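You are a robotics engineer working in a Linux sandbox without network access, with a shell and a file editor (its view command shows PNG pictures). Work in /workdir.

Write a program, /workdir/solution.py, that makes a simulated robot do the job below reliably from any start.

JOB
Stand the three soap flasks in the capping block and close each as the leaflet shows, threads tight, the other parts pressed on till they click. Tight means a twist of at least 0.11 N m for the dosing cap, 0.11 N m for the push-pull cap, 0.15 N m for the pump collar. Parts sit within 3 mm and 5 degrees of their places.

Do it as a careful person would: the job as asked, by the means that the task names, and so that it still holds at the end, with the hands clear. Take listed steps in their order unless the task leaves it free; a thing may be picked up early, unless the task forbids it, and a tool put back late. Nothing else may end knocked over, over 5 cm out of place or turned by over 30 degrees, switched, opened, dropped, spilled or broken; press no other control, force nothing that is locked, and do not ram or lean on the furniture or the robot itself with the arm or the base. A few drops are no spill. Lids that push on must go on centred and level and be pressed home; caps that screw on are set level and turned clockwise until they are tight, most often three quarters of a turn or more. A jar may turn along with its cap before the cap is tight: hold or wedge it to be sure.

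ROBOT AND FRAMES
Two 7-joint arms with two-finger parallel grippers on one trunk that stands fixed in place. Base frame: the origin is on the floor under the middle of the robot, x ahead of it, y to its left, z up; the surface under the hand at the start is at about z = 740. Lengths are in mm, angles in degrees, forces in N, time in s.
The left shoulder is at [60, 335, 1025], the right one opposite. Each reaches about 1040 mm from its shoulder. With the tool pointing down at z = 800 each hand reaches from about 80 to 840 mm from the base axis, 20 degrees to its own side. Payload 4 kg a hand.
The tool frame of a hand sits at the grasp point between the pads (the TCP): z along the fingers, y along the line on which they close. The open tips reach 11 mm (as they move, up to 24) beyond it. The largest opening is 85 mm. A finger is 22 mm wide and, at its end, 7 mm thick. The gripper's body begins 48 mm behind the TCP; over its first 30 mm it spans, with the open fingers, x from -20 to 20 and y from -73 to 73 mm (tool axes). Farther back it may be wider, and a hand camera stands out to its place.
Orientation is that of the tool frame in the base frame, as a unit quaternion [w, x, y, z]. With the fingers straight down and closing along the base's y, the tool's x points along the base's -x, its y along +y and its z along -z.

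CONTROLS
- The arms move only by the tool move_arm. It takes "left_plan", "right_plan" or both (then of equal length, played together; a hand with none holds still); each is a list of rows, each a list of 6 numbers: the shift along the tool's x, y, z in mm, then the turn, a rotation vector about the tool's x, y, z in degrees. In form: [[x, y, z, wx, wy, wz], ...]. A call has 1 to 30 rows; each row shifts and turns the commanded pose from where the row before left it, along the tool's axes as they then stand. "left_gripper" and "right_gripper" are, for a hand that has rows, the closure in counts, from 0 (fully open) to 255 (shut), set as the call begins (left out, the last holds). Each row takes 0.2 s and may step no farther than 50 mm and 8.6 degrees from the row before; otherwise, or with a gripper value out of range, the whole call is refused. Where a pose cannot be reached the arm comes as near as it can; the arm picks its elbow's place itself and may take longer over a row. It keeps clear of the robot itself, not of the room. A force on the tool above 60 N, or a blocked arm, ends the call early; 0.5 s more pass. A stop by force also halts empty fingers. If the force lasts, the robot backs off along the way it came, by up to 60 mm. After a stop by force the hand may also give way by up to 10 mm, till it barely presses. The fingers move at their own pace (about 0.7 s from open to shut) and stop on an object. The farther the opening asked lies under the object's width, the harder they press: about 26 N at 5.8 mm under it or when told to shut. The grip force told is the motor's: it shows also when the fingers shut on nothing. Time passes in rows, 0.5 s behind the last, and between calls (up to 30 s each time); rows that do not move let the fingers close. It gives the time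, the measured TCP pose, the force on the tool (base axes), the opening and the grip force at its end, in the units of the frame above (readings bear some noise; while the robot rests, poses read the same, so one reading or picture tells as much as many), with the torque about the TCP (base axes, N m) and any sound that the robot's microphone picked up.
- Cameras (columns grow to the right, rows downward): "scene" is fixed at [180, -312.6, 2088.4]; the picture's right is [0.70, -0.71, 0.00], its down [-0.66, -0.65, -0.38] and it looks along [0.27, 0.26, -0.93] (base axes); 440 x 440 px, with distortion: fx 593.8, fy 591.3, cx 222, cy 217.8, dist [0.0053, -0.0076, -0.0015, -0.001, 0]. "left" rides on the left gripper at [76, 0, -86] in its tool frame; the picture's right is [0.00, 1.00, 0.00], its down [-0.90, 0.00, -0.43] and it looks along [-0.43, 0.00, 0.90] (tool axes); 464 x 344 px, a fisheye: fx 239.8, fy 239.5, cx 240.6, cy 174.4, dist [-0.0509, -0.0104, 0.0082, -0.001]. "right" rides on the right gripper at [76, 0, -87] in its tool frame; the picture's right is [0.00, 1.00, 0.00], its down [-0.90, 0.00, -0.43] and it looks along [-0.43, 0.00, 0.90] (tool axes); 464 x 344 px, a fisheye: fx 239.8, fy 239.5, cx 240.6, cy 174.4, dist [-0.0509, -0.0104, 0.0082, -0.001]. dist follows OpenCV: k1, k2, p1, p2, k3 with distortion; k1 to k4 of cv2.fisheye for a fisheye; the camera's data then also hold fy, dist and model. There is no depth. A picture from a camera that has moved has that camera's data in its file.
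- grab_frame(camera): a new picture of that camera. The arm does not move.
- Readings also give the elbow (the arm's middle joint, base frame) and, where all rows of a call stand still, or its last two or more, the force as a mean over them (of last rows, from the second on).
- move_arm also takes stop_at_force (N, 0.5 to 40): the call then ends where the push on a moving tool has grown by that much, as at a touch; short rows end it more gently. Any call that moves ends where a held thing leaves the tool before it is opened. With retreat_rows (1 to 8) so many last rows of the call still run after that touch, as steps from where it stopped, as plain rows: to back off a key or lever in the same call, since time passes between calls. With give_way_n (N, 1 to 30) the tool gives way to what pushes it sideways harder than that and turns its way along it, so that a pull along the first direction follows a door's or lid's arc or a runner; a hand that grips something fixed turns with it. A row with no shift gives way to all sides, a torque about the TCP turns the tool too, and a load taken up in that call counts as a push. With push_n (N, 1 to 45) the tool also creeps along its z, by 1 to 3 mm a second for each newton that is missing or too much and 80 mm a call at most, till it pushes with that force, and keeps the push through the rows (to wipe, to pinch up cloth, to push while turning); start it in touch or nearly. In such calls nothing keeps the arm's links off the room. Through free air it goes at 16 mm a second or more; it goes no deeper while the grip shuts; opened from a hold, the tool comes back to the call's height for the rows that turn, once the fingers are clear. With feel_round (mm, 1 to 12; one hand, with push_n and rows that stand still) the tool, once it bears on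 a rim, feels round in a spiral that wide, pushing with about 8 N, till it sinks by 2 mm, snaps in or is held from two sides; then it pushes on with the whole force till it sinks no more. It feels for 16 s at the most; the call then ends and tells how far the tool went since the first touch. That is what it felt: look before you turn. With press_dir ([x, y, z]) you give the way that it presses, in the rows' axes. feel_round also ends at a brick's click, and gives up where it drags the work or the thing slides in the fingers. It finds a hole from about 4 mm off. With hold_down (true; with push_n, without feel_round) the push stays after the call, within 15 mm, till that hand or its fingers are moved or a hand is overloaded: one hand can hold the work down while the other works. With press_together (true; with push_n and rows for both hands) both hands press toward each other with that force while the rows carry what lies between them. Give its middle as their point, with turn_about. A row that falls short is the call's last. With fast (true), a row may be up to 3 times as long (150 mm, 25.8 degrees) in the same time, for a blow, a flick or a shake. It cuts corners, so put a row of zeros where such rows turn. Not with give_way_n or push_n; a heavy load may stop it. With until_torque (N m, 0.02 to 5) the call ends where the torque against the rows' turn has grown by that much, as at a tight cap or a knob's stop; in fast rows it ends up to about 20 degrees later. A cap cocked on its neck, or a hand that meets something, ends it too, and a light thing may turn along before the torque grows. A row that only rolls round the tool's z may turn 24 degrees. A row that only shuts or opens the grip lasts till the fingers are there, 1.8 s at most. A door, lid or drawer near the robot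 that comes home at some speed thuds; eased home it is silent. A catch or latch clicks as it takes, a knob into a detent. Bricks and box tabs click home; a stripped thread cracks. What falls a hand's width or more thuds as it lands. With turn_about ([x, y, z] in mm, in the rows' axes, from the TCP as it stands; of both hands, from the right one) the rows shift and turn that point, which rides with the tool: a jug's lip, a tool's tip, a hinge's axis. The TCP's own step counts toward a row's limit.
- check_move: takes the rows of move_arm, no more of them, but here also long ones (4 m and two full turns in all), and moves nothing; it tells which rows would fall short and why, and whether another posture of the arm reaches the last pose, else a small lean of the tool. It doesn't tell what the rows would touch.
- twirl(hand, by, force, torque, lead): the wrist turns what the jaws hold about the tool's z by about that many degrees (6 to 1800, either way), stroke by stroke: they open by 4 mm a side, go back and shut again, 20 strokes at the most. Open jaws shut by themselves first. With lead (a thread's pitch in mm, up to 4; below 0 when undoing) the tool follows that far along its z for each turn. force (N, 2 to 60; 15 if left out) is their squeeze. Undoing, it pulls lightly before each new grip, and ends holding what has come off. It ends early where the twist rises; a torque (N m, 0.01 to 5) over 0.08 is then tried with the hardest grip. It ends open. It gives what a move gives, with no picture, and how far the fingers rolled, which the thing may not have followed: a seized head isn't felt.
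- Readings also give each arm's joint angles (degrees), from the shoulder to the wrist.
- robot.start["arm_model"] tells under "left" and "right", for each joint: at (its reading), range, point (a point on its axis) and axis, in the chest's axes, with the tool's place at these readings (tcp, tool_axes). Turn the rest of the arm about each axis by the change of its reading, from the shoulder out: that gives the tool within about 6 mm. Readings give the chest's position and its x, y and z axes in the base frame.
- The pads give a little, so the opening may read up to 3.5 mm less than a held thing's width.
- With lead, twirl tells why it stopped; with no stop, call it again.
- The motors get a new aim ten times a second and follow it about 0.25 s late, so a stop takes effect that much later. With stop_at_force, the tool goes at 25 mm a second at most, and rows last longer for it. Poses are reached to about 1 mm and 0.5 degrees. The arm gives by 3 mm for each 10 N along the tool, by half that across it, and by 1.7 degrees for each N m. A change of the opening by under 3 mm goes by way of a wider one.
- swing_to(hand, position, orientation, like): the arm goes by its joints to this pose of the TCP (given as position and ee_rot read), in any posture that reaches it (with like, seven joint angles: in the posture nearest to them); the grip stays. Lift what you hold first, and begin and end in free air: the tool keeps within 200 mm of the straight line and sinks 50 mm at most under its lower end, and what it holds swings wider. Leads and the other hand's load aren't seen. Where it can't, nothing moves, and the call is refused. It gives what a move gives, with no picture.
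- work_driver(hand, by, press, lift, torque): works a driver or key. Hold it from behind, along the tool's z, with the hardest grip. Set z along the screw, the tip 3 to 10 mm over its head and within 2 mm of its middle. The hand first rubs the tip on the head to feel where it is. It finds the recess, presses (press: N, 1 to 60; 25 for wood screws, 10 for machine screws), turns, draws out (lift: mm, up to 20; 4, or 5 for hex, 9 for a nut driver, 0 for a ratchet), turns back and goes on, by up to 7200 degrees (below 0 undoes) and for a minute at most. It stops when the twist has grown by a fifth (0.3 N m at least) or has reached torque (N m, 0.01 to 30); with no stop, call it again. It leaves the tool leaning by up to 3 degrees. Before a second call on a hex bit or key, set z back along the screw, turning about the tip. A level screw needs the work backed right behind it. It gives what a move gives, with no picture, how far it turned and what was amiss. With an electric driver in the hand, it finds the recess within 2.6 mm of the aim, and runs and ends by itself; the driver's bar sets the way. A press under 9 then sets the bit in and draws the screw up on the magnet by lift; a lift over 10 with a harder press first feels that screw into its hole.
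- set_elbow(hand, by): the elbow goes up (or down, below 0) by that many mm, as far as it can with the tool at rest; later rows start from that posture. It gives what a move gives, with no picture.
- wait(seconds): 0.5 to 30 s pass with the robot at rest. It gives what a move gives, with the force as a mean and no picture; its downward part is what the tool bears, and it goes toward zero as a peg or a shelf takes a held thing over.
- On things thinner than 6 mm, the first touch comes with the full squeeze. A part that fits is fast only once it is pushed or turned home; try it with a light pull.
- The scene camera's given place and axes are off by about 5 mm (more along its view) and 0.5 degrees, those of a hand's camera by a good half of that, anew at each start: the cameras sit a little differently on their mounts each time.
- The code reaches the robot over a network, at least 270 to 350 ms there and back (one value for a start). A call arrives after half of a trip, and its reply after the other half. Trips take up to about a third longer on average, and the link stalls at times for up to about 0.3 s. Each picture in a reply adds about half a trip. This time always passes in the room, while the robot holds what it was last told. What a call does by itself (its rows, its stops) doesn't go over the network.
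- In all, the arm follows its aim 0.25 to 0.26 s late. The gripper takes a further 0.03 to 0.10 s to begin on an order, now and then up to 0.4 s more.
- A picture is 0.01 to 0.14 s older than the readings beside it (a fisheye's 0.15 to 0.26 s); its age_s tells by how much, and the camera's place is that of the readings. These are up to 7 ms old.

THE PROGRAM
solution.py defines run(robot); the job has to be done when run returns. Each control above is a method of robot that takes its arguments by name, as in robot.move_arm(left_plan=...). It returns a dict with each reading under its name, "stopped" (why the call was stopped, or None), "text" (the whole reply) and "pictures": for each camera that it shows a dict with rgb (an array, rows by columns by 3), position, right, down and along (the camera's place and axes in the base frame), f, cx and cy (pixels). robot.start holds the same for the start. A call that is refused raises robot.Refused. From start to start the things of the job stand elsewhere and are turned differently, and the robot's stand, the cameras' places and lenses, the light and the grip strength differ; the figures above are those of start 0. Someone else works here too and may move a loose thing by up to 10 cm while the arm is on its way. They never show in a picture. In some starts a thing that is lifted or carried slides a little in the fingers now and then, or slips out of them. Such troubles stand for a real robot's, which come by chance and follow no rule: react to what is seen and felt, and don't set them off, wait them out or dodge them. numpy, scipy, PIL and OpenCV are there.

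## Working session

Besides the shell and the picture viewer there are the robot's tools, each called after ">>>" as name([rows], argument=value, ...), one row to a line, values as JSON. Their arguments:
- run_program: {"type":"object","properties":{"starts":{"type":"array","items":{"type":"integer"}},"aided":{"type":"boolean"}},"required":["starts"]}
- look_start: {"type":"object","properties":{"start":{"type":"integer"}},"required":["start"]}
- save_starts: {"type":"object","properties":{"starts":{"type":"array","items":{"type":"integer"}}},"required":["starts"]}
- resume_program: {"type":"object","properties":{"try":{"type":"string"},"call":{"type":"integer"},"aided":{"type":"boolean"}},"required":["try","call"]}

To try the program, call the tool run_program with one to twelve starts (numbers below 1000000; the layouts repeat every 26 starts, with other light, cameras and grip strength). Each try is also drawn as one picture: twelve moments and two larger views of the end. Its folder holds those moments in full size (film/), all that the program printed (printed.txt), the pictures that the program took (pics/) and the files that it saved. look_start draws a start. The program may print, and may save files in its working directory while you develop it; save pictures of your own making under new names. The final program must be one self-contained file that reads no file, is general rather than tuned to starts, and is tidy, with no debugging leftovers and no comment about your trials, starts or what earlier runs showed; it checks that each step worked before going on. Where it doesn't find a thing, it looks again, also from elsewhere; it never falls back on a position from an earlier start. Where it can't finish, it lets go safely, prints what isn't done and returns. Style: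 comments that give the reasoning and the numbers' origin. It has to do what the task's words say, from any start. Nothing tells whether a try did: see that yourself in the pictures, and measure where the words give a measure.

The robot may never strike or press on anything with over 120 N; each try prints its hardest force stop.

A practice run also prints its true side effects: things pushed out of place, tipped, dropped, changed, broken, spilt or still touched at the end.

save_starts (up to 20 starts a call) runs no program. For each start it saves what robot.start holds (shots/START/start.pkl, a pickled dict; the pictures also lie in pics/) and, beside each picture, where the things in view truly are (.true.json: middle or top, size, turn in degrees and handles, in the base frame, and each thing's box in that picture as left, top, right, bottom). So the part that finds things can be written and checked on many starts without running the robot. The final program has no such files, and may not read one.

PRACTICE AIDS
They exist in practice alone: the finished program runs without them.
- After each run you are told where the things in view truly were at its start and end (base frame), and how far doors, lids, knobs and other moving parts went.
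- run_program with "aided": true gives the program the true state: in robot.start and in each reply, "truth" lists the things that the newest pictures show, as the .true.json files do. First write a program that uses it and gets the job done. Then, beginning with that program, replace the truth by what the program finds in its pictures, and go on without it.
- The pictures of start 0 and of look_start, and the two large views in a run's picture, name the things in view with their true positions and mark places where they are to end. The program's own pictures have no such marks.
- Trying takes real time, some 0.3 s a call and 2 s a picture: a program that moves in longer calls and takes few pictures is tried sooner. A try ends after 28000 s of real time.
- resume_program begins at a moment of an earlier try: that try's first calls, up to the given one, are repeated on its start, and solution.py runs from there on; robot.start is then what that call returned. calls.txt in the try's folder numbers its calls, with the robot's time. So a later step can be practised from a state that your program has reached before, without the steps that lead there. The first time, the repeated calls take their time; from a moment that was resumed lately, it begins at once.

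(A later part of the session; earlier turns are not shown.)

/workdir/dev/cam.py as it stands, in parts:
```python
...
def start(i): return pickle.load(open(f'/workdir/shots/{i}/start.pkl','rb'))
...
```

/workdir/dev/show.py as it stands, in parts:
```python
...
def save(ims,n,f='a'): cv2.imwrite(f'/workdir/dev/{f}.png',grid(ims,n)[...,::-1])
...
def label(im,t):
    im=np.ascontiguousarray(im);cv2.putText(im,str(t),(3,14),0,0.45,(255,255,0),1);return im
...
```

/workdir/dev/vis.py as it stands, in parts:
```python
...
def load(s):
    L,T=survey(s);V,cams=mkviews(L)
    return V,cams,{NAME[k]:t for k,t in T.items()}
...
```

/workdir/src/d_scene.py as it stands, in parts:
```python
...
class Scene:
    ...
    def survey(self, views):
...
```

```bash
cd /workdir && cat dev/base.py dev/exp.py dev/run3.py dev/vis.py dev/data.py dev/ev1.py
```

```text
import numpy as np, cv2, pickle, time
from scipy.spatial.transform import Rotation as Rot
from scipy.optimize import least_squares
def qR(q): return Rot.from_quat([q[1],q[2],q[3],q[0]]).as_matrix()
def Rq(R):
    x,y,z,w=Rot.from_matrix(R).as_quat(); return [float(w),float(x),float(y),float(z)]
DOWN=np.diag([-1.,1,-1])
def rv(w): return cv2.Rodrigues(np.radians(np.array(w,float)))[0]
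def rz(a): return rv([0,0,a])
def ry(a): return rv([0,a,0])
def rx(a): return rv([a,0,0])
def vr(R): return Rot.from_matrix(R).as_rotvec(degrees=True)
def tool(yaw,pitch=0): return rz(yaw)@ry(-pitch)@DOWN
def wrap(a): return (np.asarray(a)+180)%360-180
def zyz(R):
    a=np.degrees([np.arctan2(R[1,2],R[0,2]),np.arccos(np.clip(R[2,2],-1,1)),np.arctan2(R[2,1],-R[2,0])])
    return [a,wrap(a*[1,-1,1]+[180,0,180])]
class Kin:
    def __init__(s,start,h):
        m=start.get('arm_model',MODEL)[h]; s.at=np.array(m['at']); s.rng=np.array(m['range'])
        c=np.array(start['chest position']); s.sg=1 if h=='left' else -1
        s.pt=np.array(m['point'])+c; s.ax=np.array(m['axis']); s.ax/=np.linalg.norm(s.ax,axis=1)[:,None]
        s.tcp=np.array(m['tcp'])+c; s.R=np.array(m['tool_axes']).T
        s.S=np.r_[s.pt[0][:2],s.pt[1][2]]
    def fk(s,q):
        R=np.eye(3);t=np.zeros(3);P=[];A=[]
        for i in range(7):
            P.append(R@s.pt[i]+t);A.append(R@s.ax[i])
            Q=rv(s.ax[i]*(q[i]-s.at[i]))
            t=t+R@(s.pt[i]-Q@s.pt[i]);R=R@Q
        return R@s.tcp+t,R@s.R,np.array(P),np.array(A)
    def refine(s,q,p,R):
        for _ in range(5):
            a,Q,P,A=s.fk(q)
            J=np.vstack([np.cross(A,a-P).T,300*A.T])
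            e=np.r_[p-a,300*np.radians(vr(R@Q.T))]
            q=q+np.degrees(J.T@np.linalg.solve(J@J.T+4*np.eye(6),e))
        return q,np.linalg.norm(e)
    def postures(s,p,R,swivels):
        L1,L2,L3=420.8,314.4,309.7
        d=p-L3*R[:,2]-s.S;D=np.linalg.norm(d);u=d/D
        if D>L1+L2-6: return []
        q4=np.degrees(np.arccos((D*D-L1*L1-L2*L2)/(2*L1*L2)));be=np.arccos((D*D+L1*L1-L2*L2)/(2*D*L1))
        up=np.array([0,0,1.])-u[2]*u;up/=np.linalg.norm(up);side=-s.sg*np.cross(up,u)
        out=[]
        for ph in swivels:
            n=np.cos(np.radians(ph))*up+np.sin(np.radians(ph))*side
            a=np.cos(be)*u+np.sin(be)*n;y=np.cross(n,u)
            Rs=np.c_[np.cross(y,a),y,a]
            for A in zyz(Rs):
                for W in zyz((Rs@ry(q4)).T@R@rz(180)):
                    q=np.array([-s.sg*A[0],A[1],s.sg*A[2],q4,s.sg*W[0],W[1],s.sg*W[2]])
                    if np.all(q>s.rng[:,0]+4) and np.all(q<s.rng[:,1]-4): out.append((ph,q))
        return out
    def best(s,p,R,q0):
        c=[(abs(ph-10)+0.1*np.abs(q-q0)[:6].sum()+100*(abs(q[4])>100)+100*(abs(q[2])>110),q) for ph,q in s.postures(p,R,range(-10,50,10)) if s.sg>0 or s.fk(q)[2][3][1]>-410]
        if not c: return None
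        return s.refine(min(c,key=lambda c:c[0])[1],p,R)[0]
QUIET=("swing","go")
class B:
    def __init__(s,robot):
        s.r=robot; s.last=robot.start; s.n=0; s.log=[]; s.mv=[]
        s.cmd={h:s.pose(h) for h in('left','right')}
        s.kin={h:Kin(robot.start,h) for h in('left','right')}
        for c,p in robot.start.get('pictures',{}).items(): s.log.append(('start',c,p,{k:v for k,v in s.last.items() if k not in('pictures',)},robot.start.get('truth')))
    def pose(s,h): return np.array(s.last[h+'_position']),qR(s.last[h+'_ee_rot'])
    def rows(s,h,p1,R1,step=40,ang=8):
        p0,R0=s.cmd[h]
        p1=np.array(p1,float)
        w=vr(R0.T@R1)
        n=int(max(1,np.ceil(np.linalg.norm(p1-p0)/step),np.ceil(np.linalg.norm(w)/ang)))
        out=[];R=R0
        for i in range(n):
            out.append([float(v) for v in (*(R.T@(p1-p0)/n),*(w/n))])
            R=R@rv(w/n)
        return out
    def move(s,h,rows,grip=None,**kw):
        for i in range(0,len(rows),30):
            a={h+'_plan':rows[i:i+30]}
            if grip is not None: a[h+'_gripper']=int(grip)
            s.last=s.r.move_arm(**a,**kw)
            p,R=s.cmd[h]
            for r in rows[i:i+30]: p,R=p+R@np.array(r[:3]),R@rv(r[3:])
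            s.cmd[h]=p,R
            if s.last['stopped']:
                s.cmd[h]=s.pose(h); break
            if 'push_n' in kw: s.cmd[h]=s.pose(h)
        return s.last
    def rep(s,tag,h):
        if tag in QUIET and not s.last["stopped"]: return
        r=s.last;q,Q=s.pose(h);p,R=s.cmd[h]
        extra=[l for l in r['text'].split('\n') if not l.startswith(('t:','left_','right_','chest')) and 'joints allow' not in l]
        print(tag,h[0],np.round(q,1),'e',np.round(q-p,1),np.round(vr(Q@R.T),1),'F',r[h+'_contact_force'],'T',r[h+'_wrist_torque'],'w',r[h+'_gripper_width'],r[h+'_gripper_force'],'t',r['t'],*[e[:90] for e in extra])
    def go(s,h,p,R=None,grip=None,step=40,still=0,**kw):
        if R is None: R=s.cmd[h][1]
        r=s.move(h,s.rows(h,p,R,step)+[[0]*6]*still,grip,**kw)
        s.rep('go',h)
        return r
    def swing(s,h,p,R):
        q0=np.array(s.last[h+'_joint angles']);p=np.array(p,float)
        q=s.kin[h].best(p,R,q0)
        if q is None: print('no ik',p); return False
        try: s.last=s.r.swing_to(hand=h,position=[float(v) for v in p],orientation=Rq(R),like=[float(v) for v in q])
        except s.r.Refused as e: print('refused',p,e); return False
        s.cmd[h]=p,R
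        s.rep('swing',h)
        dq=np.array(s.last[h+'_joint angles'])-q
        if np.abs(dq).max()>8: print('   posture differs',np.round(q),np.round(dq))
        return True
    def snap(s,cam,name):
        r=s.r.grab_frame(camera=cam)
        p=r['pictures'][cam]
        s.log.append((name,cam,p,{k:v for k,v in s.last.items() if k not in('pictures',)},r.get('truth')))
        s.truth=r.get('truth')
        return p
    def look(b,h,name,target,yaw,pitch,dist,off=-15,zs=960):
        R=tool(yaw,pitch);a=np.radians(25.5+off)
        p=np.array(target)-dist*(R@np.array([-np.sin(a),0,np.cos(a)]))-R@np.array([76,0,-86])
        q=b.cmd[h][0]
        if q[2]<zs-1: b.go(h,[q[0],q[1],zs])
        if not b.swing(h,[p[0],p[1],max(zs,p[2])],R): return
        if p[2]<zs: b.go(h,p,R,still=2)
        b.snap(h,name)
    def done(s): pickle.dump(s.log,open('log.pkl','wb'))
def ext(w): return float(np.interp(w,[0,18,32,45,58,72,85],[24,24,23.3,22,19.7,16.2,11]))
def cnt(w): return int(round(np.interp(w,[0,18,31.9,58.4,85],[255,200,160,80,0])))
UP=np.array([0,0,1.])
def tr(b,h,name,cam=None):
    b.snap(cam or h,name)
    T={t['name']:t for t in b.truth or []}
    t=T.get(name)
    if t: print('   TRUTH',name,t['centre'],t['yaw'],t['tilt'],t['foot_top_z'],'rel',np.round(np.array(t['centre'])-b.pose(h)[0],1))
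    else: print('   TRUTH',name,'not seen')
    return t
def grasp_off(R,d,lo,hi):
    "TCP relative to the base of an upright part"
    z=R[:,2];s=np.hypot(z[0],z[1]);tip=lo+11*s
    mid=(max(lo+5*s,lo)+hi)/2
    k=max(mid-tip,0)/-z[2]
    return UP*(tip-k*z[2])+z*(k-ext(d))
def pick(b,h,base,R,d,lo,hi,name,op=14,zs=930):
    off=grasp_off(R,d,lo,hi);p=np.array(base,float)+off
    b.swing(h,[p[0],p[1],max(zs,p[2]+40)],R)
    b.go(h,p+UP*25,grip=cnt(d+op))
    b.swing(h,p,R)
    b.move(h,[[0]*6]*2,255); b.rep('shut',h)
    return off
def az(h,p): return np.degrees(np.arctan2(p[1]-(330 if h=='left' else -330),p[0]-60))
def lean(h,p,t): return tool(az(h,p)+180,-t)
def press(b,h,n,f,dz=1.5):
    for i in range(n):
        p,R=b.cmd[h]
        b.go(h,p-UP*dz,still=2)
        if b.last[h+'_contact_force'][2]>f or 'click' in b.last['text']: break
def spin(b,h,c,ang,dz=0,step=6,**kw):
    "turn clockwise about the vertical through c"
    p,R=b.cmd[h];n=int(np.ceil(abs(ang)/step));rows=[]
    for i in range(n):
        Q=rz(-ang/n);p1=c+Q@(p-c)-UP*dz/n
        rows.append([float(v) for v in (*(R.T@(p1-p)),*vr(R.T@Q@R))]);p,R=p1,Q@R
    b.move(h,rows+[[0]*6]*2,**kw);b.rep('spin',h)
def fetch(b,h,n,Rf,d,lo,hi,hh,op=14,lift=170,base=None):
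    for k in range(4):
        t=None if (base is not None and k==0) else tr(b,h,n)
        if t is not None:
            if t['tilt']>5: raise SystemExit('fell')
            base=np.array(t['centre'])-UP*hh/2
            if n=='pump head': base=base-rz(t['yaw'])@np.array([0,-9.5,0])
        R=Rf(t)
        off=pick(b,h,base,R,d,lo,hi,n,op=op,zs=960)
        b.go(h,b.cmd[h][0]+UP*lift,step=25)
        if b.last[h+'_gripper_width']>5: return R,off
    raise SystemExit('lost')
def pressq(b,h,n,f,dz=1.5):
    out=[]
    for i in range(n):
        p,R=b.cmd[h]
        r=b.move(h,b.rows(h,p-UP*dz,R)+[[0]*6]*2)
        snd=[l for l in r['text'].split('\n') if not l.startswith(('t:','left_','right_','chest')) and 'joints allow' not in l]
        out.append(f"{r[h+'_position'][2]}:{r[h+'_contact_force'][2]}"+(str(snd) if snd else ''))
        if r[h+'_contact_force'][2]>f: break
    print('press',*out); b.rep('  end',h)
def screw(b,h,n,neck,R,d,tq=0.15,ext=10):
    p0=b.cmd[h][0]
    for i in range(14):
        spin(b,h,neck,80,dz=80/360*4,until_torque=tq)
        st=b.last['stopped']
        if st or i%3==0: tr(b,h,n)
        if st: break
        b.move(h,[[0]*6]*2,cnt(d+12))
        p0=p0-UP*80/360*4
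        b.move(h,b.rows(h,p0,R)+[[0]*6]*2)
        b.move(h,[[0]*6]*2,255)
        if b.last[h+'_gripper_width']<5: raise SystemExit('lost')
    for i in range(ext):
        spin(b,h,neck,3,step=1)
        if b.last[h+'_wrist_torque'][2]>0.5: break
    tr(b,h,n)
SV={'right':[((570,-290,1050),0,12),((660,-230,1060),-90,0),((620,-130,1070),-180,0),((630,-130,1060),-270,0)],
    'left':[((560,250,1050),0,15),((640,200,1060),90,0),((620,280,1070),180,0),((630,290,1060),270,0)]}
def run(robot):
  b=B(robot)
  try:
    for h in('left','right'):
        for j,(p,y,t) in enumerate(SV[h]):
            if b.swing(h,p,tool(y,t)): b.snap(h,f'{h}{j}')
        b.swing(h,[330,420 if h=='left' else -330,1080],tool(180))
    b.snap('scene','scene')
  finally: b.done()
import sys;sys.path.insert(0,'/workdir/dev')
from data import *
import show,time,os
exec(''.join(open(f'/workdir/src/{f}.py').read() for f in ('a_head','b_things','c_vision','d_scene')))
np.set_printoptions(precision=2,suppress=True,linewidth=170)
NAME={'blue':'blue flask','green':'green flask','pink':'pink flask','pump':'pump','insert':'insert','dosing':'dosing cap','cap':'push-pull cap','nozzle':'nozzle','cover':'dust cover','collar':'collar','head':'pump head','board':'board','leaflet':'leaflet'}
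def qR(q): return Rotation.from_quat([q[1],q[2],q[3],q[0]]).as_matrix()
def mkviews(L,cams=None,bal=True):
    cams=cams or {};V=[]
    for n,c,p,r,T in L:
        if c=='scene': continue
        if c not in cams: cams[c]=Camera(p)
        v=View(cams[c],p,np.array(r[c+'_position']),qR(r[c+'_ee_rot']),r[c+'_gripper_width']);v.name=n;v.hand=c;v.truth={NAME[SHORT[t['name']]]:t for t in T or []};V.append(v)
    if bal:
        for c in cams: balance(cams[c],[v for v in V if v.hand==c])
    return V,cams
def true_thing(n,t):
    c=np.array(t['centre'],float);R=yawed(t['yaw'])
    if n=='pump head': R=yawed(t['yaw']-90); c=c-R@[9.5,0,0]
    if n=='board': return Thing(n,[c[0],c[1],740],yawed(t['yaw']+90))
    if n=='leaflet': R=yawed(t['yaw']+90); return Thing(n,np.r_[c[:2],740]-R@[96,0,0],R)
    return Thing(n,np.r_[c[:2],t['foot_top_z'][0]],R)
def load(s):
    L,T=survey(s);V,cams=mkviews(L)
    return V,cams,{NAME[k]:t for k,t in T.items()}
def crop(v,t,half=None,n=150,mode='rgb',draw=True):
    o=Outline(v,t,0);half=half or 0.75*max(t.shape.height,2*t.shape.radius)
    g=np.linspace(-half,half,n);X,Y=np.meshgrid(g,g)
    P=o.eye+np.dstack([X,Y,np.full_like(X,o.range)])@o.axes.T
    uv=v.pixels(P).astype('f4')
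    src=v.rgb/v.camera.cast if mode=='rgb' else np.dstack([v.likeness(t.shape.colour)*255]*3)
    src=src*np.where(v.clear,1,0.6)[...,None]+np.where(v.clear,0,1)[...,None]*np.array([0,0,50])
    im=np.clip(cv2.remap(src.astype('f4'),uv[...,0],uv[...,1],cv2.INTER_CUBIC),0,255).astype('u1')
    if draw:
        o.xy=np.c_[X.ravel(),Y.ravel()];d=o.distance(t).reshape(n,n)
        im[(np.abs(d)<half/n)&((np.add(*np.indices((n,n)))//3)%2==0)]=(255,0,255)
    return im
import pickle,glob,re,numpy as np,sys
sys.path.insert(0,'/workdir/dev')
from cam import *
SHORT={'laundry soap flask':'blue','dish soap flask':'green','hand soap flask':'pink','pump body':'pump','pouring insert':'insert','dosing cap':'dosing','push-pull cap':'cap','push-pull nozzle':'nozzle','dust cover':'cover','pump collar':'collar','pump head':'head','closure board':'board','closure leaflet':'leaflet'}
def survey(s):
    f=[f for f in glob.glob(f'/workdir/runs/0*_start{s}/log.pkl') if 18<=int(re.search(r'runs/(\d+)',f).group(1))<=20][0]
    L=pickle.load(open(f,'rb'));T={}
    for l in L:
        for t in l[4] or []: T[SHORT[t['name']]]=t
    return L,T
import os;os.environ['OMP_NUM_THREADS']=os.environ['OPENBLAS_NUM_THREADS']='1'
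from vis import *
cv2.setNumThreads(1)
def one(s):
    t0=time.time();V,cams,T=load(s);S=Scene();dbg=[];f=S.settle
    def g(*a):
        r=f(*a);u,l=S.debug;dbg.append((s,r.name,T[r.name]['tilt'],u.match,l.match,l.tilt));return r
    S.settle=g;S.survey(V);del S.settle;S.dbg=dbg;S.mounts={c:cams[c].mount for c in cams}
    out=[]
    for n,t in S.things.items():
        if n not in T: continue
        g=true_thing(n,T[n]);e=(t.middle-(np.array(T[n]['centre']) if T[n]['tilt']>5 else g.middle));ye=float(wrap(heading(t.R[:,0])-heading(g.R[:,0])))
        if 'flask' in n: ye=(ye+90)%180-90
        if n in PARTS and n!='pump head': ye=0
        out.append((s,n,e,ye,t.match,T[n]['tilt'],t.tilt))
    b=S['block']
    return out,(s,b.p[:2],heading(b.R[:,0]),b.match,list(S.pockets.values()),time.time()-t0),S
if __name__=='__main__':
    from multiprocessing import Pool
    ss=[int(a) for a in sys.argv[1:]] or range(26)
    R=Pool(2).map(one,ss)
    pickle.dump({r[1][0]:({n:(t.p,t.R) for n,t in r[2].things.items()},r[2].pockets) for r in R},open('scenes.pkl','wb'))
    print(' '.join(f"{b[0]}:{b[1][0]:.1f},{b[1][1]:.1f},{b[2]:.1f},m{b[3]:.2f}{'' if b[4][0]>50 and b[4][2]<-50 else '!!'}" for _,b,_ in R),'time',np.mean([r[1][-1] for r in R]))
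    A=[o for r in R for o in r[0]]
    for n in dict.fromkeys(a[1] for a in A):
        B=[a for a in A if a[1]==n];lim=12 if n=='leaflet' else 2.5
        bad=[a for a in B if np.abs(a[2]).max()>lim or abs(a[3])>6 or min(abs(a[5]-a[6]),abs(180-a[5]-a[6]) if n in CUPS else 99)>8];G=[a for a in B if not any(a is b for b in bad)]
        if G: print(f"{n:14}",'mean',np.mean([a[2] for a in G],0),'sd',np.std([a[2] for a in G],0),'yaw %.1f %.1f'%(np.mean([a[3] for a in G]),np.std([a[3] for a in G])),'match %.2f %.2f'%(min(a[4] for a in G),np.mean([a[4] for a in G])))
        for a in bad[:4]: print('    BAD',n,a[0],a[2].round(),round(a[3]),'m%.2f'%a[4],'tilt',a[5],round(a[6]))
    D=[d for r in R for d in r[2].dbg]
    for d in D:
        if d[2]>3 or (d[4]-d[3]>.02 and d[5]>8): print('   tilt?',d[0],d[1],d[2],'%.2f %.2f %.0f'%d[3:])
    M=pickle.load(open('mounts.pkl','rb'));X=np.array([0,0,170.])
    for c in('left','right'):
        d=np.array([r[2].mounts[c]-M[r[1][0]][c] for r in R]);e=d[:,:3]+np.cross(np.radians(d[:,3:]),X)
        print(c,'cal err mean',e.mean(0),'sd',e.std(0),'max',np.abs(e).max(0))
```

View /workdir/start0/pics/000_scene.png

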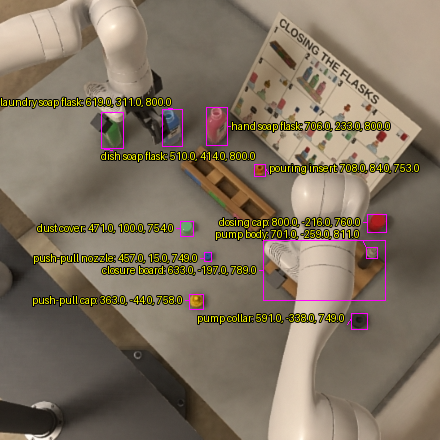

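```bash
cd /workdir && cat dev/model.py dev/show.py dev/run2.py; ls runs; python -c "
import pickle
s=pickle.load(open('shots/0/start.pkl','rb'))
for k,v in s.items():
    if k not in('pictures',): print(k,str(v)[:900])
print({k:(v if k!='rgb' else v.shape) for k,v in s['pictures']['left'].items()})
"; cat shots/0/pics/000_scene.true.json | head -c 2500
```

```text
MODEL={'left': {'at': [-1.4, 20.22, -21.31, 79.66, 7.29, 81.47, 160.2], 'range': [[-175.0, 175.0], [-126.0, 126.0], [-175.0, 175.0], [2.0, 145.0], [-175.0, 175.0], [-117.0, 117.0], [-175.0, 175.0]], 'point': [[60.0, 330.0, -128.4], [59.9, 335.4, 0.0], [132.4, 343.5, 197.4], [203.0, 339.3, 395.6], [395.0, 263.5, 365.5], [493.5, 227.9, 349.8], [493.4, 227.7, 182.4]], 'axis': [[0.0, 0.0, -1.0], [-0.0244, 0.9997, 0.0], [0.3455, 0.0084, 0.9384], [0.3182, 0.9397, -0.1256], [0.9305, -0.3349, -0.1483], [0.3386, 0.9409, -0.0001], [-0.0001, 0.0, -1.0]], 'slides': [False, False, False, False, False, False, False], 'tcp': [493.4, 227.7, 40.3], 'tool_axes': [[-1.0, 0.0, 0.0001], [0.0, 1.0, 0.0], [-0.0001, 0.0, -1.0]]}, 'right': {'at': [-11.86, 30.71, -49.7, 77.84, 23.17, 81.85, 143.0], 'range': [[-175.0, 175.0], [-126.0, 126.0], [-175.0, 175.0], [2.0, 145.0], [-175.0, 175.0], [-117.0, 117.0], [-175.0, 175.0]], 'point': [[60.0, -330.0, -128.4], [58.9, -335.3, 0.0], [162.7, -363.6, 180.9], [264.7, -380.8, 364.2], [426.2, -251.7, 337.1], [509.8, -188.5, 322.1], [509.7, -188.3, 154.6]], 'axis': [[0.0, 0.0, 1.0], [0.2055, 0.9787, 0.0], [-0.4999, 0.105, -0.8597], [-0.5087, 0.7678, 0.3895], [-0.7905, -0.5958, 0.1419], [-0.6018, 0.7986, 0.0001], [0.0001, 0.0, 1.0]], 'slides': [False, False, False, False, False, False, False], 'tcp': [509.7, -188.3, 12.6], 'tool_axes': [[-1.0, 0.0, 0.0001], [0.0, 1.0, 0.0], [-0.0001, 0.0, -1.0]]}}
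import sys,pickle,cv2,numpy as np,fnmatch
sys.path.insert(0,'/workdir/dev')
from cam import *
def grid(ims,n):
    h=max(i.shape[0] for i in ims);w=max(i.shape[1] for i in ims)
    ims=[np.pad(i,((0,h-i.shape[0]),(0,w-i.shape[1]),(0,0))) for i in ims]
    while len(ims)%n: ims.append(ims[0]*0)
    return np.vstack([np.hstack(ims[i:i+n]) for i in range(0,len(ims),n)])
def save(ims,n,f='a'): cv2.imwrite(f'/workdir/dev/{f}.png',grid(ims,n)[...,::-1])
def virtual(p,c,half,s):
    "pinhole view toward c, upright, s mm per px at c"
    c=np.array(c,float);d=c-p['position'];d/=np.linalg.norm(d)
    r=np.cross(d,[0,0,1.]);r/=np.linalg.norm(r);dn=np.cross(d,r)
    g=np.arange(-half,half+1e-6,s);U,V=np.meshgrid(g,g)
    uv=project(p,c+U[...,None]*r+V[...,None]*dn).astype('f4')
    return cv2.remap(p['rgb'],uv[...,0],uv[...,1],cv2.INTER_CUBIC)
def label(im,t):
    im=np.ascontiguousarray(im);cv2.putText(im,str(t),(3,14),0,0.45,(255,255,0),1);return im
def plane(p,o,eu,ev,u0,u1,v0,v1,s,step=10):
    U,V=np.meshgrid(np.arange(u0,u1,s),np.arange(v1,v0,-s))
    uv=project(p,np.array(o,float)+U[...,None]*np.array(eu,float)+V[...,None]*np.array(ev,float)).astype('f4')
    im=cv2.remap(p['rgb'],uv[...,0],uv[...,1],cv2.INTER_CUBIC)
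    im=(255*(im/255.)**0.7).astype('u1')
    ov=im.copy()
    for u in range(int(np.ceil(u0/step))*step,int(u1),step):
        cv2.line(ov,(int(round((u-u0)/s)),0),(int(round((u-u0)/s)),9999),(255,0,0) if u else (0,0,255),1); cv2.putText(im,str(u),(int((u-u0)/s)+1,im.shape[0]-3),0,0.3,(0,0,255),1)
    for v in range(int(np.ceil(v0/step))*step,int(v1),step):
        cv2.line(ov,(0,int(round((v1-v)/s))),(9999,int(round((v1-v)/s))),(255,0,0) if v else (0,0,255),1); cv2.putText(im,str(v),(1,int((v1-v)/s)-1),0,0.3,(0,0,255),1)
    return cv2.addWeighted(im,0.7,ov,0.3,0)
def screwv(b,h,n,neck,R,d,tq=0.15,stroke=200):
    p0=b.cmd[h][0]
    for i in range(6):
        spin(b,h,neck,stroke,dz=stroke/360*4,step=8,until_torque=tq)
        st=b.last['stopped']
        tr(b,h,n)
        if st: break
        b.move(h,[[0]*6]*1,cnt(d+12))
        p0=p0-UP*stroke/360*4
        b.swing(h,p0,R)
        b.move(h,[[0]*6]*1,255)
        if b.last[h+'_gripper_width']<5: raise SystemExit('lost')
    for i in range(8):
        spin(b,h,neck,3,step=1)
        if b.last[h+'_wrist_torque'][2]>0.3: break
    tr(b,h,n)
def pressn(b,h,n,f,dz=1.5):
    out=[]
    for i in range(n):
        p,R=b.cmd[h]
        r=b.move(h,b.rows(h,p-UP*dz,R)+[[0]*6]*2)
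        snd=[l for l in r['text'].split('\n') if l.startswith('heard')]
        out.append(f"{r[h+'_position'][2]}:{r[h+'_contact_force'][2]}"+(str(snd) if snd else ''))
        if snd: print(repr(r['heard']))
        if r[h+'_contact_force'][2]>f: break
    print('press',*out); b.rep('  end',h)
def run(robot):
  b=B(robot)
  try:
    h='right'
    neck=np.array([610,15.3,868.])
    b.look(h,'asm0',[610,60,880],-180,-30,200)
    b.look(h,'asm1',[610,60,880],0,35,200)
    b.look(h,'leaf0',[870,-50,840],-10,50,190,zs=990)
    b.swing(h,[560,-260,1000],tool(-195))
    n='pump head'
    R,off=fetch(b,h,n,lambda t:tool(-195),26,14,24,24,base=np.array([559,-267,750.])-rz(-105)@np.array([0,-9.5,0]),lift=190)
    b.snap(h,'headheld')
    R=tool(-180)
    P=np.r_[neck[:2],900]
    assert b.swing(h,P+UP*15+off,R); b.swing(h,P+UP*1+off,R)
    tr(b,h,n)
    pressn(b,h,30,14,1.5)
    tr(b,h,n)
    b.go(h,b.pose(h)[0])
    for i in range(4):
        spin(b,h,neck,-4,step=2)
        tr(b,h,n)
    tr(b,h,'hand soap flask');tr(b,h,'pump body')
    b.move(h,[[0]*6]*1,cnt(40)); b.go(h,b.cmd[h][0]+UP*60)
    tr(b,h,n)
    b.look(h,'asm2',[610,60,880],0,35,200)
  except SystemExit as e: print(e)
  finally: b.done()
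003_start1
004_start3
005_start3
006_start3
007_start7
008_start7
009_start0
010_start0
011_start0
012_start0
013_start0
014_start0
015_start0
016_start0
017_start0
018_start0
018_start1
018_start2
018_start3
019_start10
019_start11
019_start12
019_start13
019_start14
019_start4
019_start5
019_start6
019_start7
019_start8
019_start9
020_start15
020_start16
020_start17
020_start18
020_start19
020_start20
020_start21
020_start22
020_start23
020_start24
020_start25
stopped None
text t: 0.0
left_position: [493.5, 227.8, 1065.1]
left_ee_rot: [0.0, 0.0, 1.0, 0.0]
left_contact_force: [0.0, -0.1, 0.2]
left_wrist_torque: [0.02, 0.02, 0.01]
left_gripper_width: 85.3
left_gripper_force: 0.1
left_joint angles: [-1.4, 20.2, -21.3, 79.7, 7.3, 81.5, 160.2]
left_elbow: [201.2, 339.4, 1420.5]
right_position: [509.8, -188.4, 1037.4]
right_ee_rot: [0.0, 0.0, 1.0, 0.0]
right_contact_force: [0.0, 0.0, 0.5]
right_wrist_torque: [-0.01, 0.01, 0.01]
right_gripper_width: 85.1
right_gripper_force: 0.0
right_joint angles: [-11.9, 30.7, -49.7, 77.8, 23.2, 81.8, 143.0]
right_elbow: [264.8, -378.8, 1388.5]
chest position: [-0.0, -0.0, 1024.9]
chest axes: [[1.0, 0.0, 0.0], [0.0, 1.0, 0.0], [0.0, 0.0, 1.0]]
t 0.0
left_position [493.5, 227.8, 1065.1]
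left_ee_rot [0.0, 0.0, 1.0, 0.0]
left_contact_force [0.0, -0.1, 0.2]
left_wrist_torque [0.02, 0.02, 0.01]
left_gripper_width 85.3
left_gripper_force 0.1
left_joint angles [-1.4, 20.2, -21.3, 79.7, 7.3, 81.5, 160.2]
left_elbow [201.2, 339.4, 1420.5]
right_position [509.8, -188.4, 1037.4]
right_ee_rot [0.0, 0.0, 1.0, 0.0]
right_contact_force [0.0, 0.0, 0.5]
right_wrist_torque [-0.01, 0.01, 0.01]
right_gripper_width 85.1
right_gripper_force 0.0
right_joint angles [-11.9, 30.7, -49.7, 77.8, 23.2, 81.8, 143.0]
right_elbow [264.8, -378.8, 1388.5]
chest position [-0.0, -0.0, 1024.9]
chest axes [[1.0, 0.0, 0.0], [0.0, 1.0, 0.0], [0.0, 0.0, 1.0]]
arm_model {'left': {'at': [-1.4, 20.22, -21.31, 79.66, 7.29, 81.47, 160.2], 'range': [[-175.0, 175.0], [-126.0, 126.0], [-175.0, 175.0], [2.0, 145.0], [-175.0, 175.0], [-117.0, 117.0], [-175.0, 175.0]], 'point': [[60.0, 330.0, -128.4], [59.9, 335.4, 0.0], [132.4, 343.5, 197.4], [203.0, 339.3, 395.6], [395.0, 263.5, 365.5], [493.5, 227.9, 349.8], [493.4, 227.7, 182.4]], 'axis': [[0.0, 0.0, -1.0], [-0.0244, 0.9997, 0.0], [0.3455, 0.0084, 0.9384], [0.3182, 0.9397, -0.1256], [0.9305, -0.3349, -0.1483], [0.3386, 0.9409, -0.0001], [-0.0001, 0.0, -1.0]], 'slides': [False, False, False, False, False, False, False], 'tcp': [493.4, 227.7, 40.3], 'tool_axes': [[-1.0, 0.0, 0.0001], [0.0, 1.0, 0.0], [-0.0001, 0.0, -1.0]]}, 'right': {'at': [-11.86, 30.71, -49.7, 77.84, 23.17, 81.85, 143.0], 'range': [[-175.0, 175.0], [-126.0, 126.0], [-175.0, 175.0], [2.0, 145.0], [-175.0, 175.0], [-117.0, 117.0], [-175.0, 175.
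{'position': array([ 417.7,  227.9, 1151.4]), 'right': array([ 6.e-04,  1.e+00, -4.e-04]), 'down': array([ 9.028e-01, -4.000e-04,  4.300e-01]), 'along': array([ 4.300e-01, -6.000e-04, -9.028e-01]), 'f': 239.8, 'cx': 240.6, 'cy': 174.4, 'fy': 239.5, 'dist': array([-0.0509, -0.0104,  0.0082, -0.001 ]), 'model': 'fisheye', 'age_s': 0.2, 'rgb': (344, 464, 3)}
{"time_s": 0.0, "things": [{"name": "laundry soap flask", "centre": [619.0, 311.0, 800.0], "size": [52.0, 34.0, 120.0], "yaw": -8.0, "tilt": 0, "foot_top_z": [740.0, 860.0], "box": [162, 109, 182, 146]}, {"name": "dish soap flask", "centre": [510.0, 414.0, 800.0], "size": [52.0, 34.0, 120.0], "yaw": -93.0, "tilt": 0, "foot_top_z": [740.0, 860.0], "box": [101, 112, 123, 148]}, {"name": "hand soap flask", "centre": [706.0, 233.0, 800.0], "size": [52.0, 34.0, 120.0], "yaw": -177.0, "tilt": 0, "foot_top_z": [740.0, 860.0], "box": [206, 107, 227, 145]}, {"name": "pump body", "centre": [701.0, -259.0, 811.0], "size": [25.0, 25.0, 116.0], "yaw": -90.0, "tilt": 0, "foot_top_z": [753.0, 869.0], "box": [366, 247, 377, 258]}, {"name": "pouring insert", "centre": [708.0, 84.0, 753.0], "size": [27.0, 26.0, 27.0], "yaw": -89.0, "tilt": 0, "foot_top_z": [740.0, 767.0], "box": [254, 164, 265, 176]}, {"name": "dosing cap", "centre": [800.0, -216.0, 760.0], "size": [36.0, 36.0, 40.0], "yaw": 60.0, "tilt": 0, "foot_top_z": [740.0, 780.0], "box": [367, 214, 386, 232]}, {"name": "push-pull cap", "centre": [363.0, -44.0, 758.0], "size": [31.0, 31.0, 36.0], "yaw": -80.0, "tilt": 0, "foot_top_z": [740.0, 776.0], "box": [189, 294, 203, 309]}, {"name": "push-pull nozzle", "centre": [457.0, 15.0, 749.0], "size": [18.0, 18.0, 18.0], "yaw": -148.0, "tilt": 0, "foot_top_z": [740.0, 758.0], "box": [204, 252, 211, 261]}, {"name": "dust cover", "centre":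 [471.0, 100.0, 754.0], "size": [28.0, 28.0, 29.0], "yaw": -159.0, "tilt": 0, "foot_top_z": [740.0, 769.0], "box": [180, 221, 193, 236]}, {"name": "pump collar", "centre": [591.0, -338.0, 749.0], "size": [33.0, 32.0, 18.0], "yaw": 144.0, "tilt": 0, "foot_top_z": [740.0, 758.0], "box": [351, 313, 367, 329]}, {"name": "pump head", "centre": [559.0, -267.0, 762.0], "size": [26.0, 45.0, 24.0], "yaw": -105.0, "tilt": 0, "foot_top_z": [750.0, 774.0]}, {"name": "closure board", "centre": [633.0, -197.0, 789.0], "size": [200.0, 210.0, 98.0], "yaw": -90.0, "tilt": 0, "foot_top_z": [740.0, 838.0], "box": [263, 240, 385, 300]}]}
```

```bash
cd /workdir && ls runs/017_start0 runs/017_start0/pics | head -40; head -c 1800 runs/017_start0/calls.txt; echo; cat runs/017_start0/printed.txt | cut -c1-260 | head -30; python - <<'E'
import pickle
L=pickle.load(open('runs/017_start0/log.pkl','rb'))
print([l[0] for l in L]); print(L[-3][3].keys()); print(L[-3][3]['text'][-600:])
E
```

```text
runs/017_start0:
calls.txt
film
film.png
log.pkl
pics
printed.txt
solution.py

runs/017_start0/pics:
461_right.json
461_right.png
465_right.json
465_right.png
469_right.json
469_right.png
472_right.json
472_right.png
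479_right.json
479_right.png
482_right.json
482_right.png
502_right.json
502_right.png
505_right.json
505_right.png
507_right.json
507_right.png
509_right.json
509_right.png
511_right.json
511_right.png
512_right.json
512_right.png
513_right.json
513_right.png
516_right.json
516_right.png
518_right.json
518_right.png
1 6.5 s swing_to
2 15.9 s swing_to
3 17.3 s move_arm
4 18.5 s swing_to
5 20.1 s move_arm
6 20.4 s grab_frame
7 22.3 s move_arm
8 22.6 s grab_frame
9 25.9 s move_arm
10 27.7 s swing_to
11 28.0 s grab_frame
12 30.5 s move_arm
13 32.1 s move_arm
14 33.8 s move_arm
15 35.4 s move_arm
16 37.0 s move_arm
17 38.6 s move_arm
18 40.0 s move_arm
19 41.6 s move_arm
20 43.2 s move_arm
21 44.8 s move_arm
22 46.4 s move_arm
23 48.0 s move_arm
24 49.4 s move_arm
25 51.0 s move_arm
26 52.6 s move_arm
27 54.2 s move_arm
28 55.8 s move_arm
29 57.4 s move_arm
30 58.8 s move_arm
31 60.4 s move_arm
32 62.0 s move_arm
33 63.6 s move_arm
34 65.2 s move_arm
35 66.8 s move_arm
36 68.2 s move_arm
37 70.8 s move_arm
38 71.1 s grab_frame
39 72.7 s move_arm
40 74.1 s move_arm
41 74.3 s grab_frame
42 77.9 s swing_to
43 79.3 s move_arm
44 80.5 s swing_to
45 82.1 s move_arm
46 82.4 s grab_frame
47 84.1 s move_arm
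48 84.4 s grab_frame
49 87.1 s move_arm
50 88.7 s swing_to
51 89.0 s grab_frame
52 91.6 s move_arm
53 94.2 s move_arm
54 94.5 s grab_frame
55 96.1 s move_arm
56 97.5 s move_arm
57 97.8 s grab_frame
58 101.9 s swing_to
59 103.3 s move_arm
60 104.5 s swing_to
61 106.1 s move_arm
62 106.4 s grab_frame
63 108.6 s move_arm
64 108.9 s grab_frame
65 112.1 s move_arm
66 113.9 s swing_to
67 114.2 s grab_frame
68 116.8 s move_arm
69 119.8 s move_arm
70 120.0 s grab_frame
71 122.0 s move_arm
72 123.4 s move_arm
73 123.7 s grab_frame
74 125.0 s move_arm
75 126.3 s swing_to
76 127.7 s move_arm
77 128.0 s grab_frame
78 129.2 s move_arm
79 134.9 s swing_to
80 136.3 s move_arm
81 136.6 s grab_frame
82 137.8 s move_arm
83 145.4 s swing_to
84 146.8 s move_arm
85 147.1 s grab_frame
86 148.7 s swing_to
87 148.9 s grab_frame
88 152.1 s swing_to
89 153.4 s move_arm
90 154.6 s swing_to
91 156.2 s move_arm
92 158.2 
   posture differs [ 59.  34.  17.  81.  23.  43. 120.] [-2. -0. -4. -0.  3.  1. -2.]
shut r [ 568.2 -269.5  788. ] e [ 0.  -0.   0.4] [ 0.   0.  -0.2] F [-0.9, -0.4, -1.4] T [-0.01, 0.01, 0.02] w 26.2 25.8 t 747.0
   TRUTH pump head [600.0, 15.0, 913.0] -90.0 0 [901.0, 925.0] rel [ -9.5   0.2 -25.6]
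'snap'
press 937.7:-0.5 936.3:0.3 934.6:0.8 933.8:2.4 931.4:2.2 931.0:3.5 930.5:4.4 930.1:5.3 929.6:6.5 929.5:7.4 928.7:8.8 925.2:7.5['heard: snap'] 924.8:6.6 924.7:9.3 924.7:11.0 924.7:11.7 924.7:12.7 924.7:16.0
  end r [610.9  15.1 924.7] e [ 0.9 -0.2 13.1] [ 0.2 -0.3 -0. ] F [-1.9, -1.2, 16.0] T [-0.04, 0.1, 0.0] w 26.2 25.5 t 779.3
   TRUTH pump head [601.0, 15.0, 899.0] -90.0 0 [887.0, 911.0] rel [ -9.9  -0.1 -25.7]
spin r [610.4  15.4 925.2] e [-0.5  0.2  0.5] [-0.2  0.2 -0.1] F [0.2, -0.8, -1.7] T [0.0, -0.01, -0.02] w 26.2 25.8 t 782.4
   TRUTH pump head [600.0, 15.0, 899.0] -86.0 0 [887.0, 912.0] rel [-10.4  -0.4 -26.2]
spin r [611.1  14.8 925.1] e [ 0.2 -0.4  0.4] [-0.2  0.2 -0.2] F [0.2, -0.2, -2.2] T [-0.01, 0.01, -0.01] w 26.2 26.0 t 784.5
   TRUTH pump head [601.0, 13.0, 899.0] -82.0 0 [887.0, 911.0] rel [-10.1  -1.8 -26.1]
spin r [611.7  14.5 925.6] e [ 0.8 -0.8  0.9] [0.  0.  0.2] F [0.8, 0.0, -1.4] T [0.0, 0.03, -0.03] w 26.2 26.0 t 786.5
   TRUTH pump head [602.0, 12.0, 899.0] -78.0 0 [887.0, 912.0] rel [ -9.7  -2.5 -26.6]
spin r [611.5  14.8 925.2] e [ 0.6 -0.6  0.5] [ 0.   0.  -0.1] F [-0.6, 0.2, -0.8] T [0.03, 0.03, -0.01] w 26.2 25.9 t 788.6
   TRUTH pump head [602.0, 12.0, 899.0] -74.0 0 [887.0, 911.0] rel [ -9.5  -2.8 -26.2]
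   TRUTH hand soap flask [610.0, 15.0, 808.0] 95.0 0 [748.0, 868.0] rel [  -1.5    0.2 -117.2]
   TRUTH pump body [611.0, 15.0, 841.0] -86.0 0 [783.0, 900.0] rel [ -0.5   0.2 -84.2]
   TRUTH pump head [601.0, 12.0, 899.0] -74.0 0 [887.0, 911.0] rel [ -9.2  -1.8 -84.8]
   posture differs [ 59.  34.  17.  81.  23.  43. 120.] [-2. -0. -3. -0.  2.  1. -2.]
['start', 'asm0', 'asm1', 'leaf0', 'headheld', 'pump head', 'pump head', 'pump head', 'pump head', 'pump head', 'pump head', 'hand soap flask', 'pump body', 'pump head', 'asm2']
dict_keys(['stopped', 'text', 't', 'left_position', 'left_ee_rot', 'left_contact_force', 'left_mean force', 'left_wrist_torque', 'left_gripper_width', 'left_gripper_force', 'left_joint angles', 'left_elbow', 'right_position', 'right_ee_rot', 'right_contact_force', 'right_mean force', 'right_wrist_torque', 'right_gripper_width', 'right_gripper_force', 'right_joint angles', 'right_elbow', "right joints allow a turn about the tool's z of", 'chest position', 'chest axes', 'truth'])
oint angles: [23.5, 9.4, 41.1, 97.5, -6.1, 75.3, 48.7]
left_elbow: [128.6, 306.3, 1437.7]
right_position: [611.5, 14.8, 925.2]
right_ee_rot: [0.0, 0.99, 0.138, 0.0]
right_contact_force: [-0.6, 0.2, -0.8]
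right_mean force: [-0.35, 0.09, -0.97]
right_wrist_torque: [0.03, 0.03, -0.01]
right_gripper_width: 26.2
right_gripper_force: 25.9
right_joint angles: [34.3, 53.5, 7.1, 43.9, -5.7, 82.8, -13.4]
right_elbow: [343.2, -143.5, 1274.9]
right joints allow a turn about the tool's z of: [180.0, -200.0]
chest position: [-0.0, -0.0, 1024.9]
chest axes: [[1.0, 0.0, 0.0], [0.0, 1.0, 0.0], [0.0, 0.0, 1.0]]
```

```bash
cd /workdir && for r in 009 010 011 012 013 014 015 016; do echo == $r; python -c "
import pickle
L=pickle.load(open('runs/${r}_start0/log.pkl','rb'))
print([(i,l[0],l[1][0]) for i,l in enumerate(L) if not l[0].endswith(('cap','flask','collar'))])" | cut -c1-600; done; grep -h "^go\|^swing" runs/01[0-6]_start0/printed.txt | cut -c1-200 | head -20
```

```text
== 009
[(0, 'start', 's'), (1, 'start', 'r'), (2, 'start', 'l'), (18, 'necks0', 'l'), (19, 'necks1', 'l'), (20, 'necks2', 'l')]
== 010
[(1, 'pouring insert', 'r'), (2, 'pouring insert', 'r'), (3, 'pouring insert', 'r'), (4, 'pouring insert', 'r')]
== 011
[(2, 'necks0', 'l'), (3, 'necks1', 'l'), (4, 'necks2', 'l'), (5, 'pouring insert', 'r'), (6, 'pouring insert', 'r'), (7, 'pouring insert', 'r'), (8, 'pouring insert', 'r')]
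== 012
[]
== 013
[]
== 014
[(4, 'necks0', 'l'), (5, 'necks1', 'l'), (6, 'necks2', 'l'), (7, 'pouring insert', 'r'), (8, 'pouring insert', 'r'), (9, 'pouring insert', 'r')]
== 015
[(6, 'push-pull nozzle', 'r'), (7, 'push-pull nozzle', 'r'), (8, 'push-pull nozzle', 'r'), (9, 'dust cover', 'r'), (10, 'dust cover', 'r'), (11, 'dust cover', 'r')]
== 016
[(0, 'start', 'r'), (1, 'dust cover', 'r'), (2, 'dust cover', 'r'), (3, 'dust cover', 'r'), (4, 'pump body', 'r'), (5, 'pump body', 'r'), (6, 'pump body', 'r'), (7, 'pump body', 'r'), (14, 'pump body', 'r')]
swing l [617.4 311.  959.8] e [ 0.4  0.  -0.2] [-0.  -0.1 -0. ] F [-0.1, -0.4, -0.8] T [-0.01, -0.02, 0.02] w 56.5 0.1 t 151.7
go l [616.  311.4 843.8] e [-1.   0.4 -2.3] [ 0.  0. -0.] F [1.0, -0.2, 1.2] T [0.04, 0.05, -0.02] w 58.7 0.1 t 153.1
swing l [616.8 310.7 820.2] e [-0.2 -0.3 -0.9] [-0.1  0.1 -0. ] F [0.7, -0.2, 0.3] T [-0.01, 0.0, -0.02] w 58.7 0.1 t 154.3
go l [618.2 309.6 949.1] e [ 1.2 -1.4 -2. ] [ 0.   0.2 -0. ] F [0.6, -0.2, -2.9] T [0.0, 0.02, 0.0] w 34.1 25.8 t 157.5
go l [609.7 183.8 951. ] e [-0.3 -1.2 -0.1] [-0.1 -0.1  0.2] F [0.9, -0.2, -1.9] T [0.05, 0.02, -0.03] w 34.1 25.8 t 160.5
swing l [610.  185.  870.6] e [ 0.   0.  -0.5] [-0.2 -0.1 -0.1] F [0.5, -0.1, -0.9] T [0.02, -0.02, 0.0] w 34.1 25.3 t 162.3
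go l [610.  185.2 856.5] e [0. 0. 0.] [0. 0. 0.] F [0.4, 0.4, -0.9] T [-0.05, -0.01, 0.02] w 34.1 26.1 t 164.6 stopped in row 8 (left hand): the force on the tool changed by as much as was asked; the 
go l [607.9 184.1 988.1] e [-2.1 -1.1  1.6] [ 0.4  0.2 -0. ] F [0.2, 0.3, -0.1] T [0.02, 0.0, 0.01] w 56.8 0.1 t 167.8
swing l [ 419.8  400.2 1049.9] e [-0.2  0.2 -0.1] [ 0.1 -0.1 -0. ] F [0.8, -0.6, -0.1] T [-0.03, 0.01, -0.02] w 56.8 0.0 t 170.4
swing r [701.7  78.9 959.9] e [-0.3  0.5 -0.1] [-0.3 -0.1 -0.3] F [-1.3, 0.1, 0.3] T [0.02, 0.01, 0.0] w 85.1 0.0 t 173.8
go r [702.5  76.6 803.6] e [ 0.5 -1.8  0.7] [ 0.2 -0.   0.2] F [0.5, 0.8, -0.3] T [0.03, -0.02, 0.0] w 29.8 0.0 t 175.5
swing r [702.2  78.3 777.7] e [ 0.2 -0.1 -0.2] [ 0.2 -0.   0.2] F [0.1, 0.2, -0.1] T [-0.04, 0.02, -0.02] w 29.8 0.0 t 176.7
go r [700.7  77.8 949.1] e [-1.3 -0.6  1.2] [0.1 0.1 0.2] F [-0.1, -0.1, -2.0] T [0.0, -0.02, 0.03] w 16.1 25.9 t 180.6
swing r [603.5 179.1 920.7] e [-0.5 -0.3 -0.2] [ 0.1 -0.1  0. ] F [0.1, -0.8, 0.3] T [0.01, 0.0, -0.02] w 16.1 25.9 t 182.3
swing r [604.  179.4 908.7] e [-0.   0.  -0.2] [ 0.2 -0.   0.1] F [0.2, -0.1, -0.5] T [-0.02, 0.01, 0.01] w 16.1 25.6 t 183.4
go r [604.3 179.3 906.8] e [ 0.3 -0.1 -0.6] [ 0.2 -0.   0.2] F [1.3, -0.3, 0.1] T [-0.03, 0.0, -0.01] w 16.1 26.2 t 185.3
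go r [604.5 179.4 905.1] e [ 0.5  0.  -0.8] [ 0.2 -0.   0.2] F [0.4, 0.1, 0.3] T [-0.01, 0.02, -0.05] w 16.1 26.0 t 186.7
go r [604.5 179.5 902.9] e [ 0.5  0.1 -1.5] [ 0.2 -0.   0.2] F [0.0, 0.3, -0.2] T [-0.01, 0.01, -0.01] w 16.1 25.9 t 188.1
go r [603.8 178.9 902.4] e [-0.2 -0.5 -0.5] [ 0.2 -0.   0.2] F [-0.2, -0.2, 0.4] T [-0.03, 0.01, 0.0] w 16.1 25.3 t 189.5
go r [603.8 178.9 901.1] e [-0.2 -0.5 -0.3] [ 0.2 -0.   0.2] F [-0.1, 0.0, 0.3] T [0.0, 0.0, 0.03] w 16.1 26.1 t 190.9
```

```bash
cd /workdir/dev && cat > t1.py <<'E'
from vis import *
L=pickle.load(open('../runs/016_start0/log.pkl','rb'))
ims=[show.label(L[i][2]['rgb'].copy(),L[i][0]) for i in (4,5,6)]
L=pickle.load(open('../runs/017_start0/log.pkl','rb'))
ims+=[show.label(L[i][2]['rgb'].copy(),L[i][0]) for i in (1,4)]
L,T=survey(17);print(T['nozzle'],T['collar'])
c=T['nozzle']['centre']
best=[l for l in L if l[1]=='right']
ims.append(best[1][2]['rgb'])
show.save(ims,3)
E
python t1.py
```

```text
{'name': 'push-pull nozzle', 'centre': [529.0, -475.0, 748.0], 'size': [18.0, 18.0, 18.0], 'yaw': -66.0, 'tilt': 89, 'foot_top_z': [736.0, 760.0]} {'name': 'pump collar', 'centre': [748.0, -356.0, 754.0], 'size': [33.0, 32.0, 18.0], 'yaw': -69.0, 'tilt': 22, 'foot_top_z': [740.0, 769.0]}
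```

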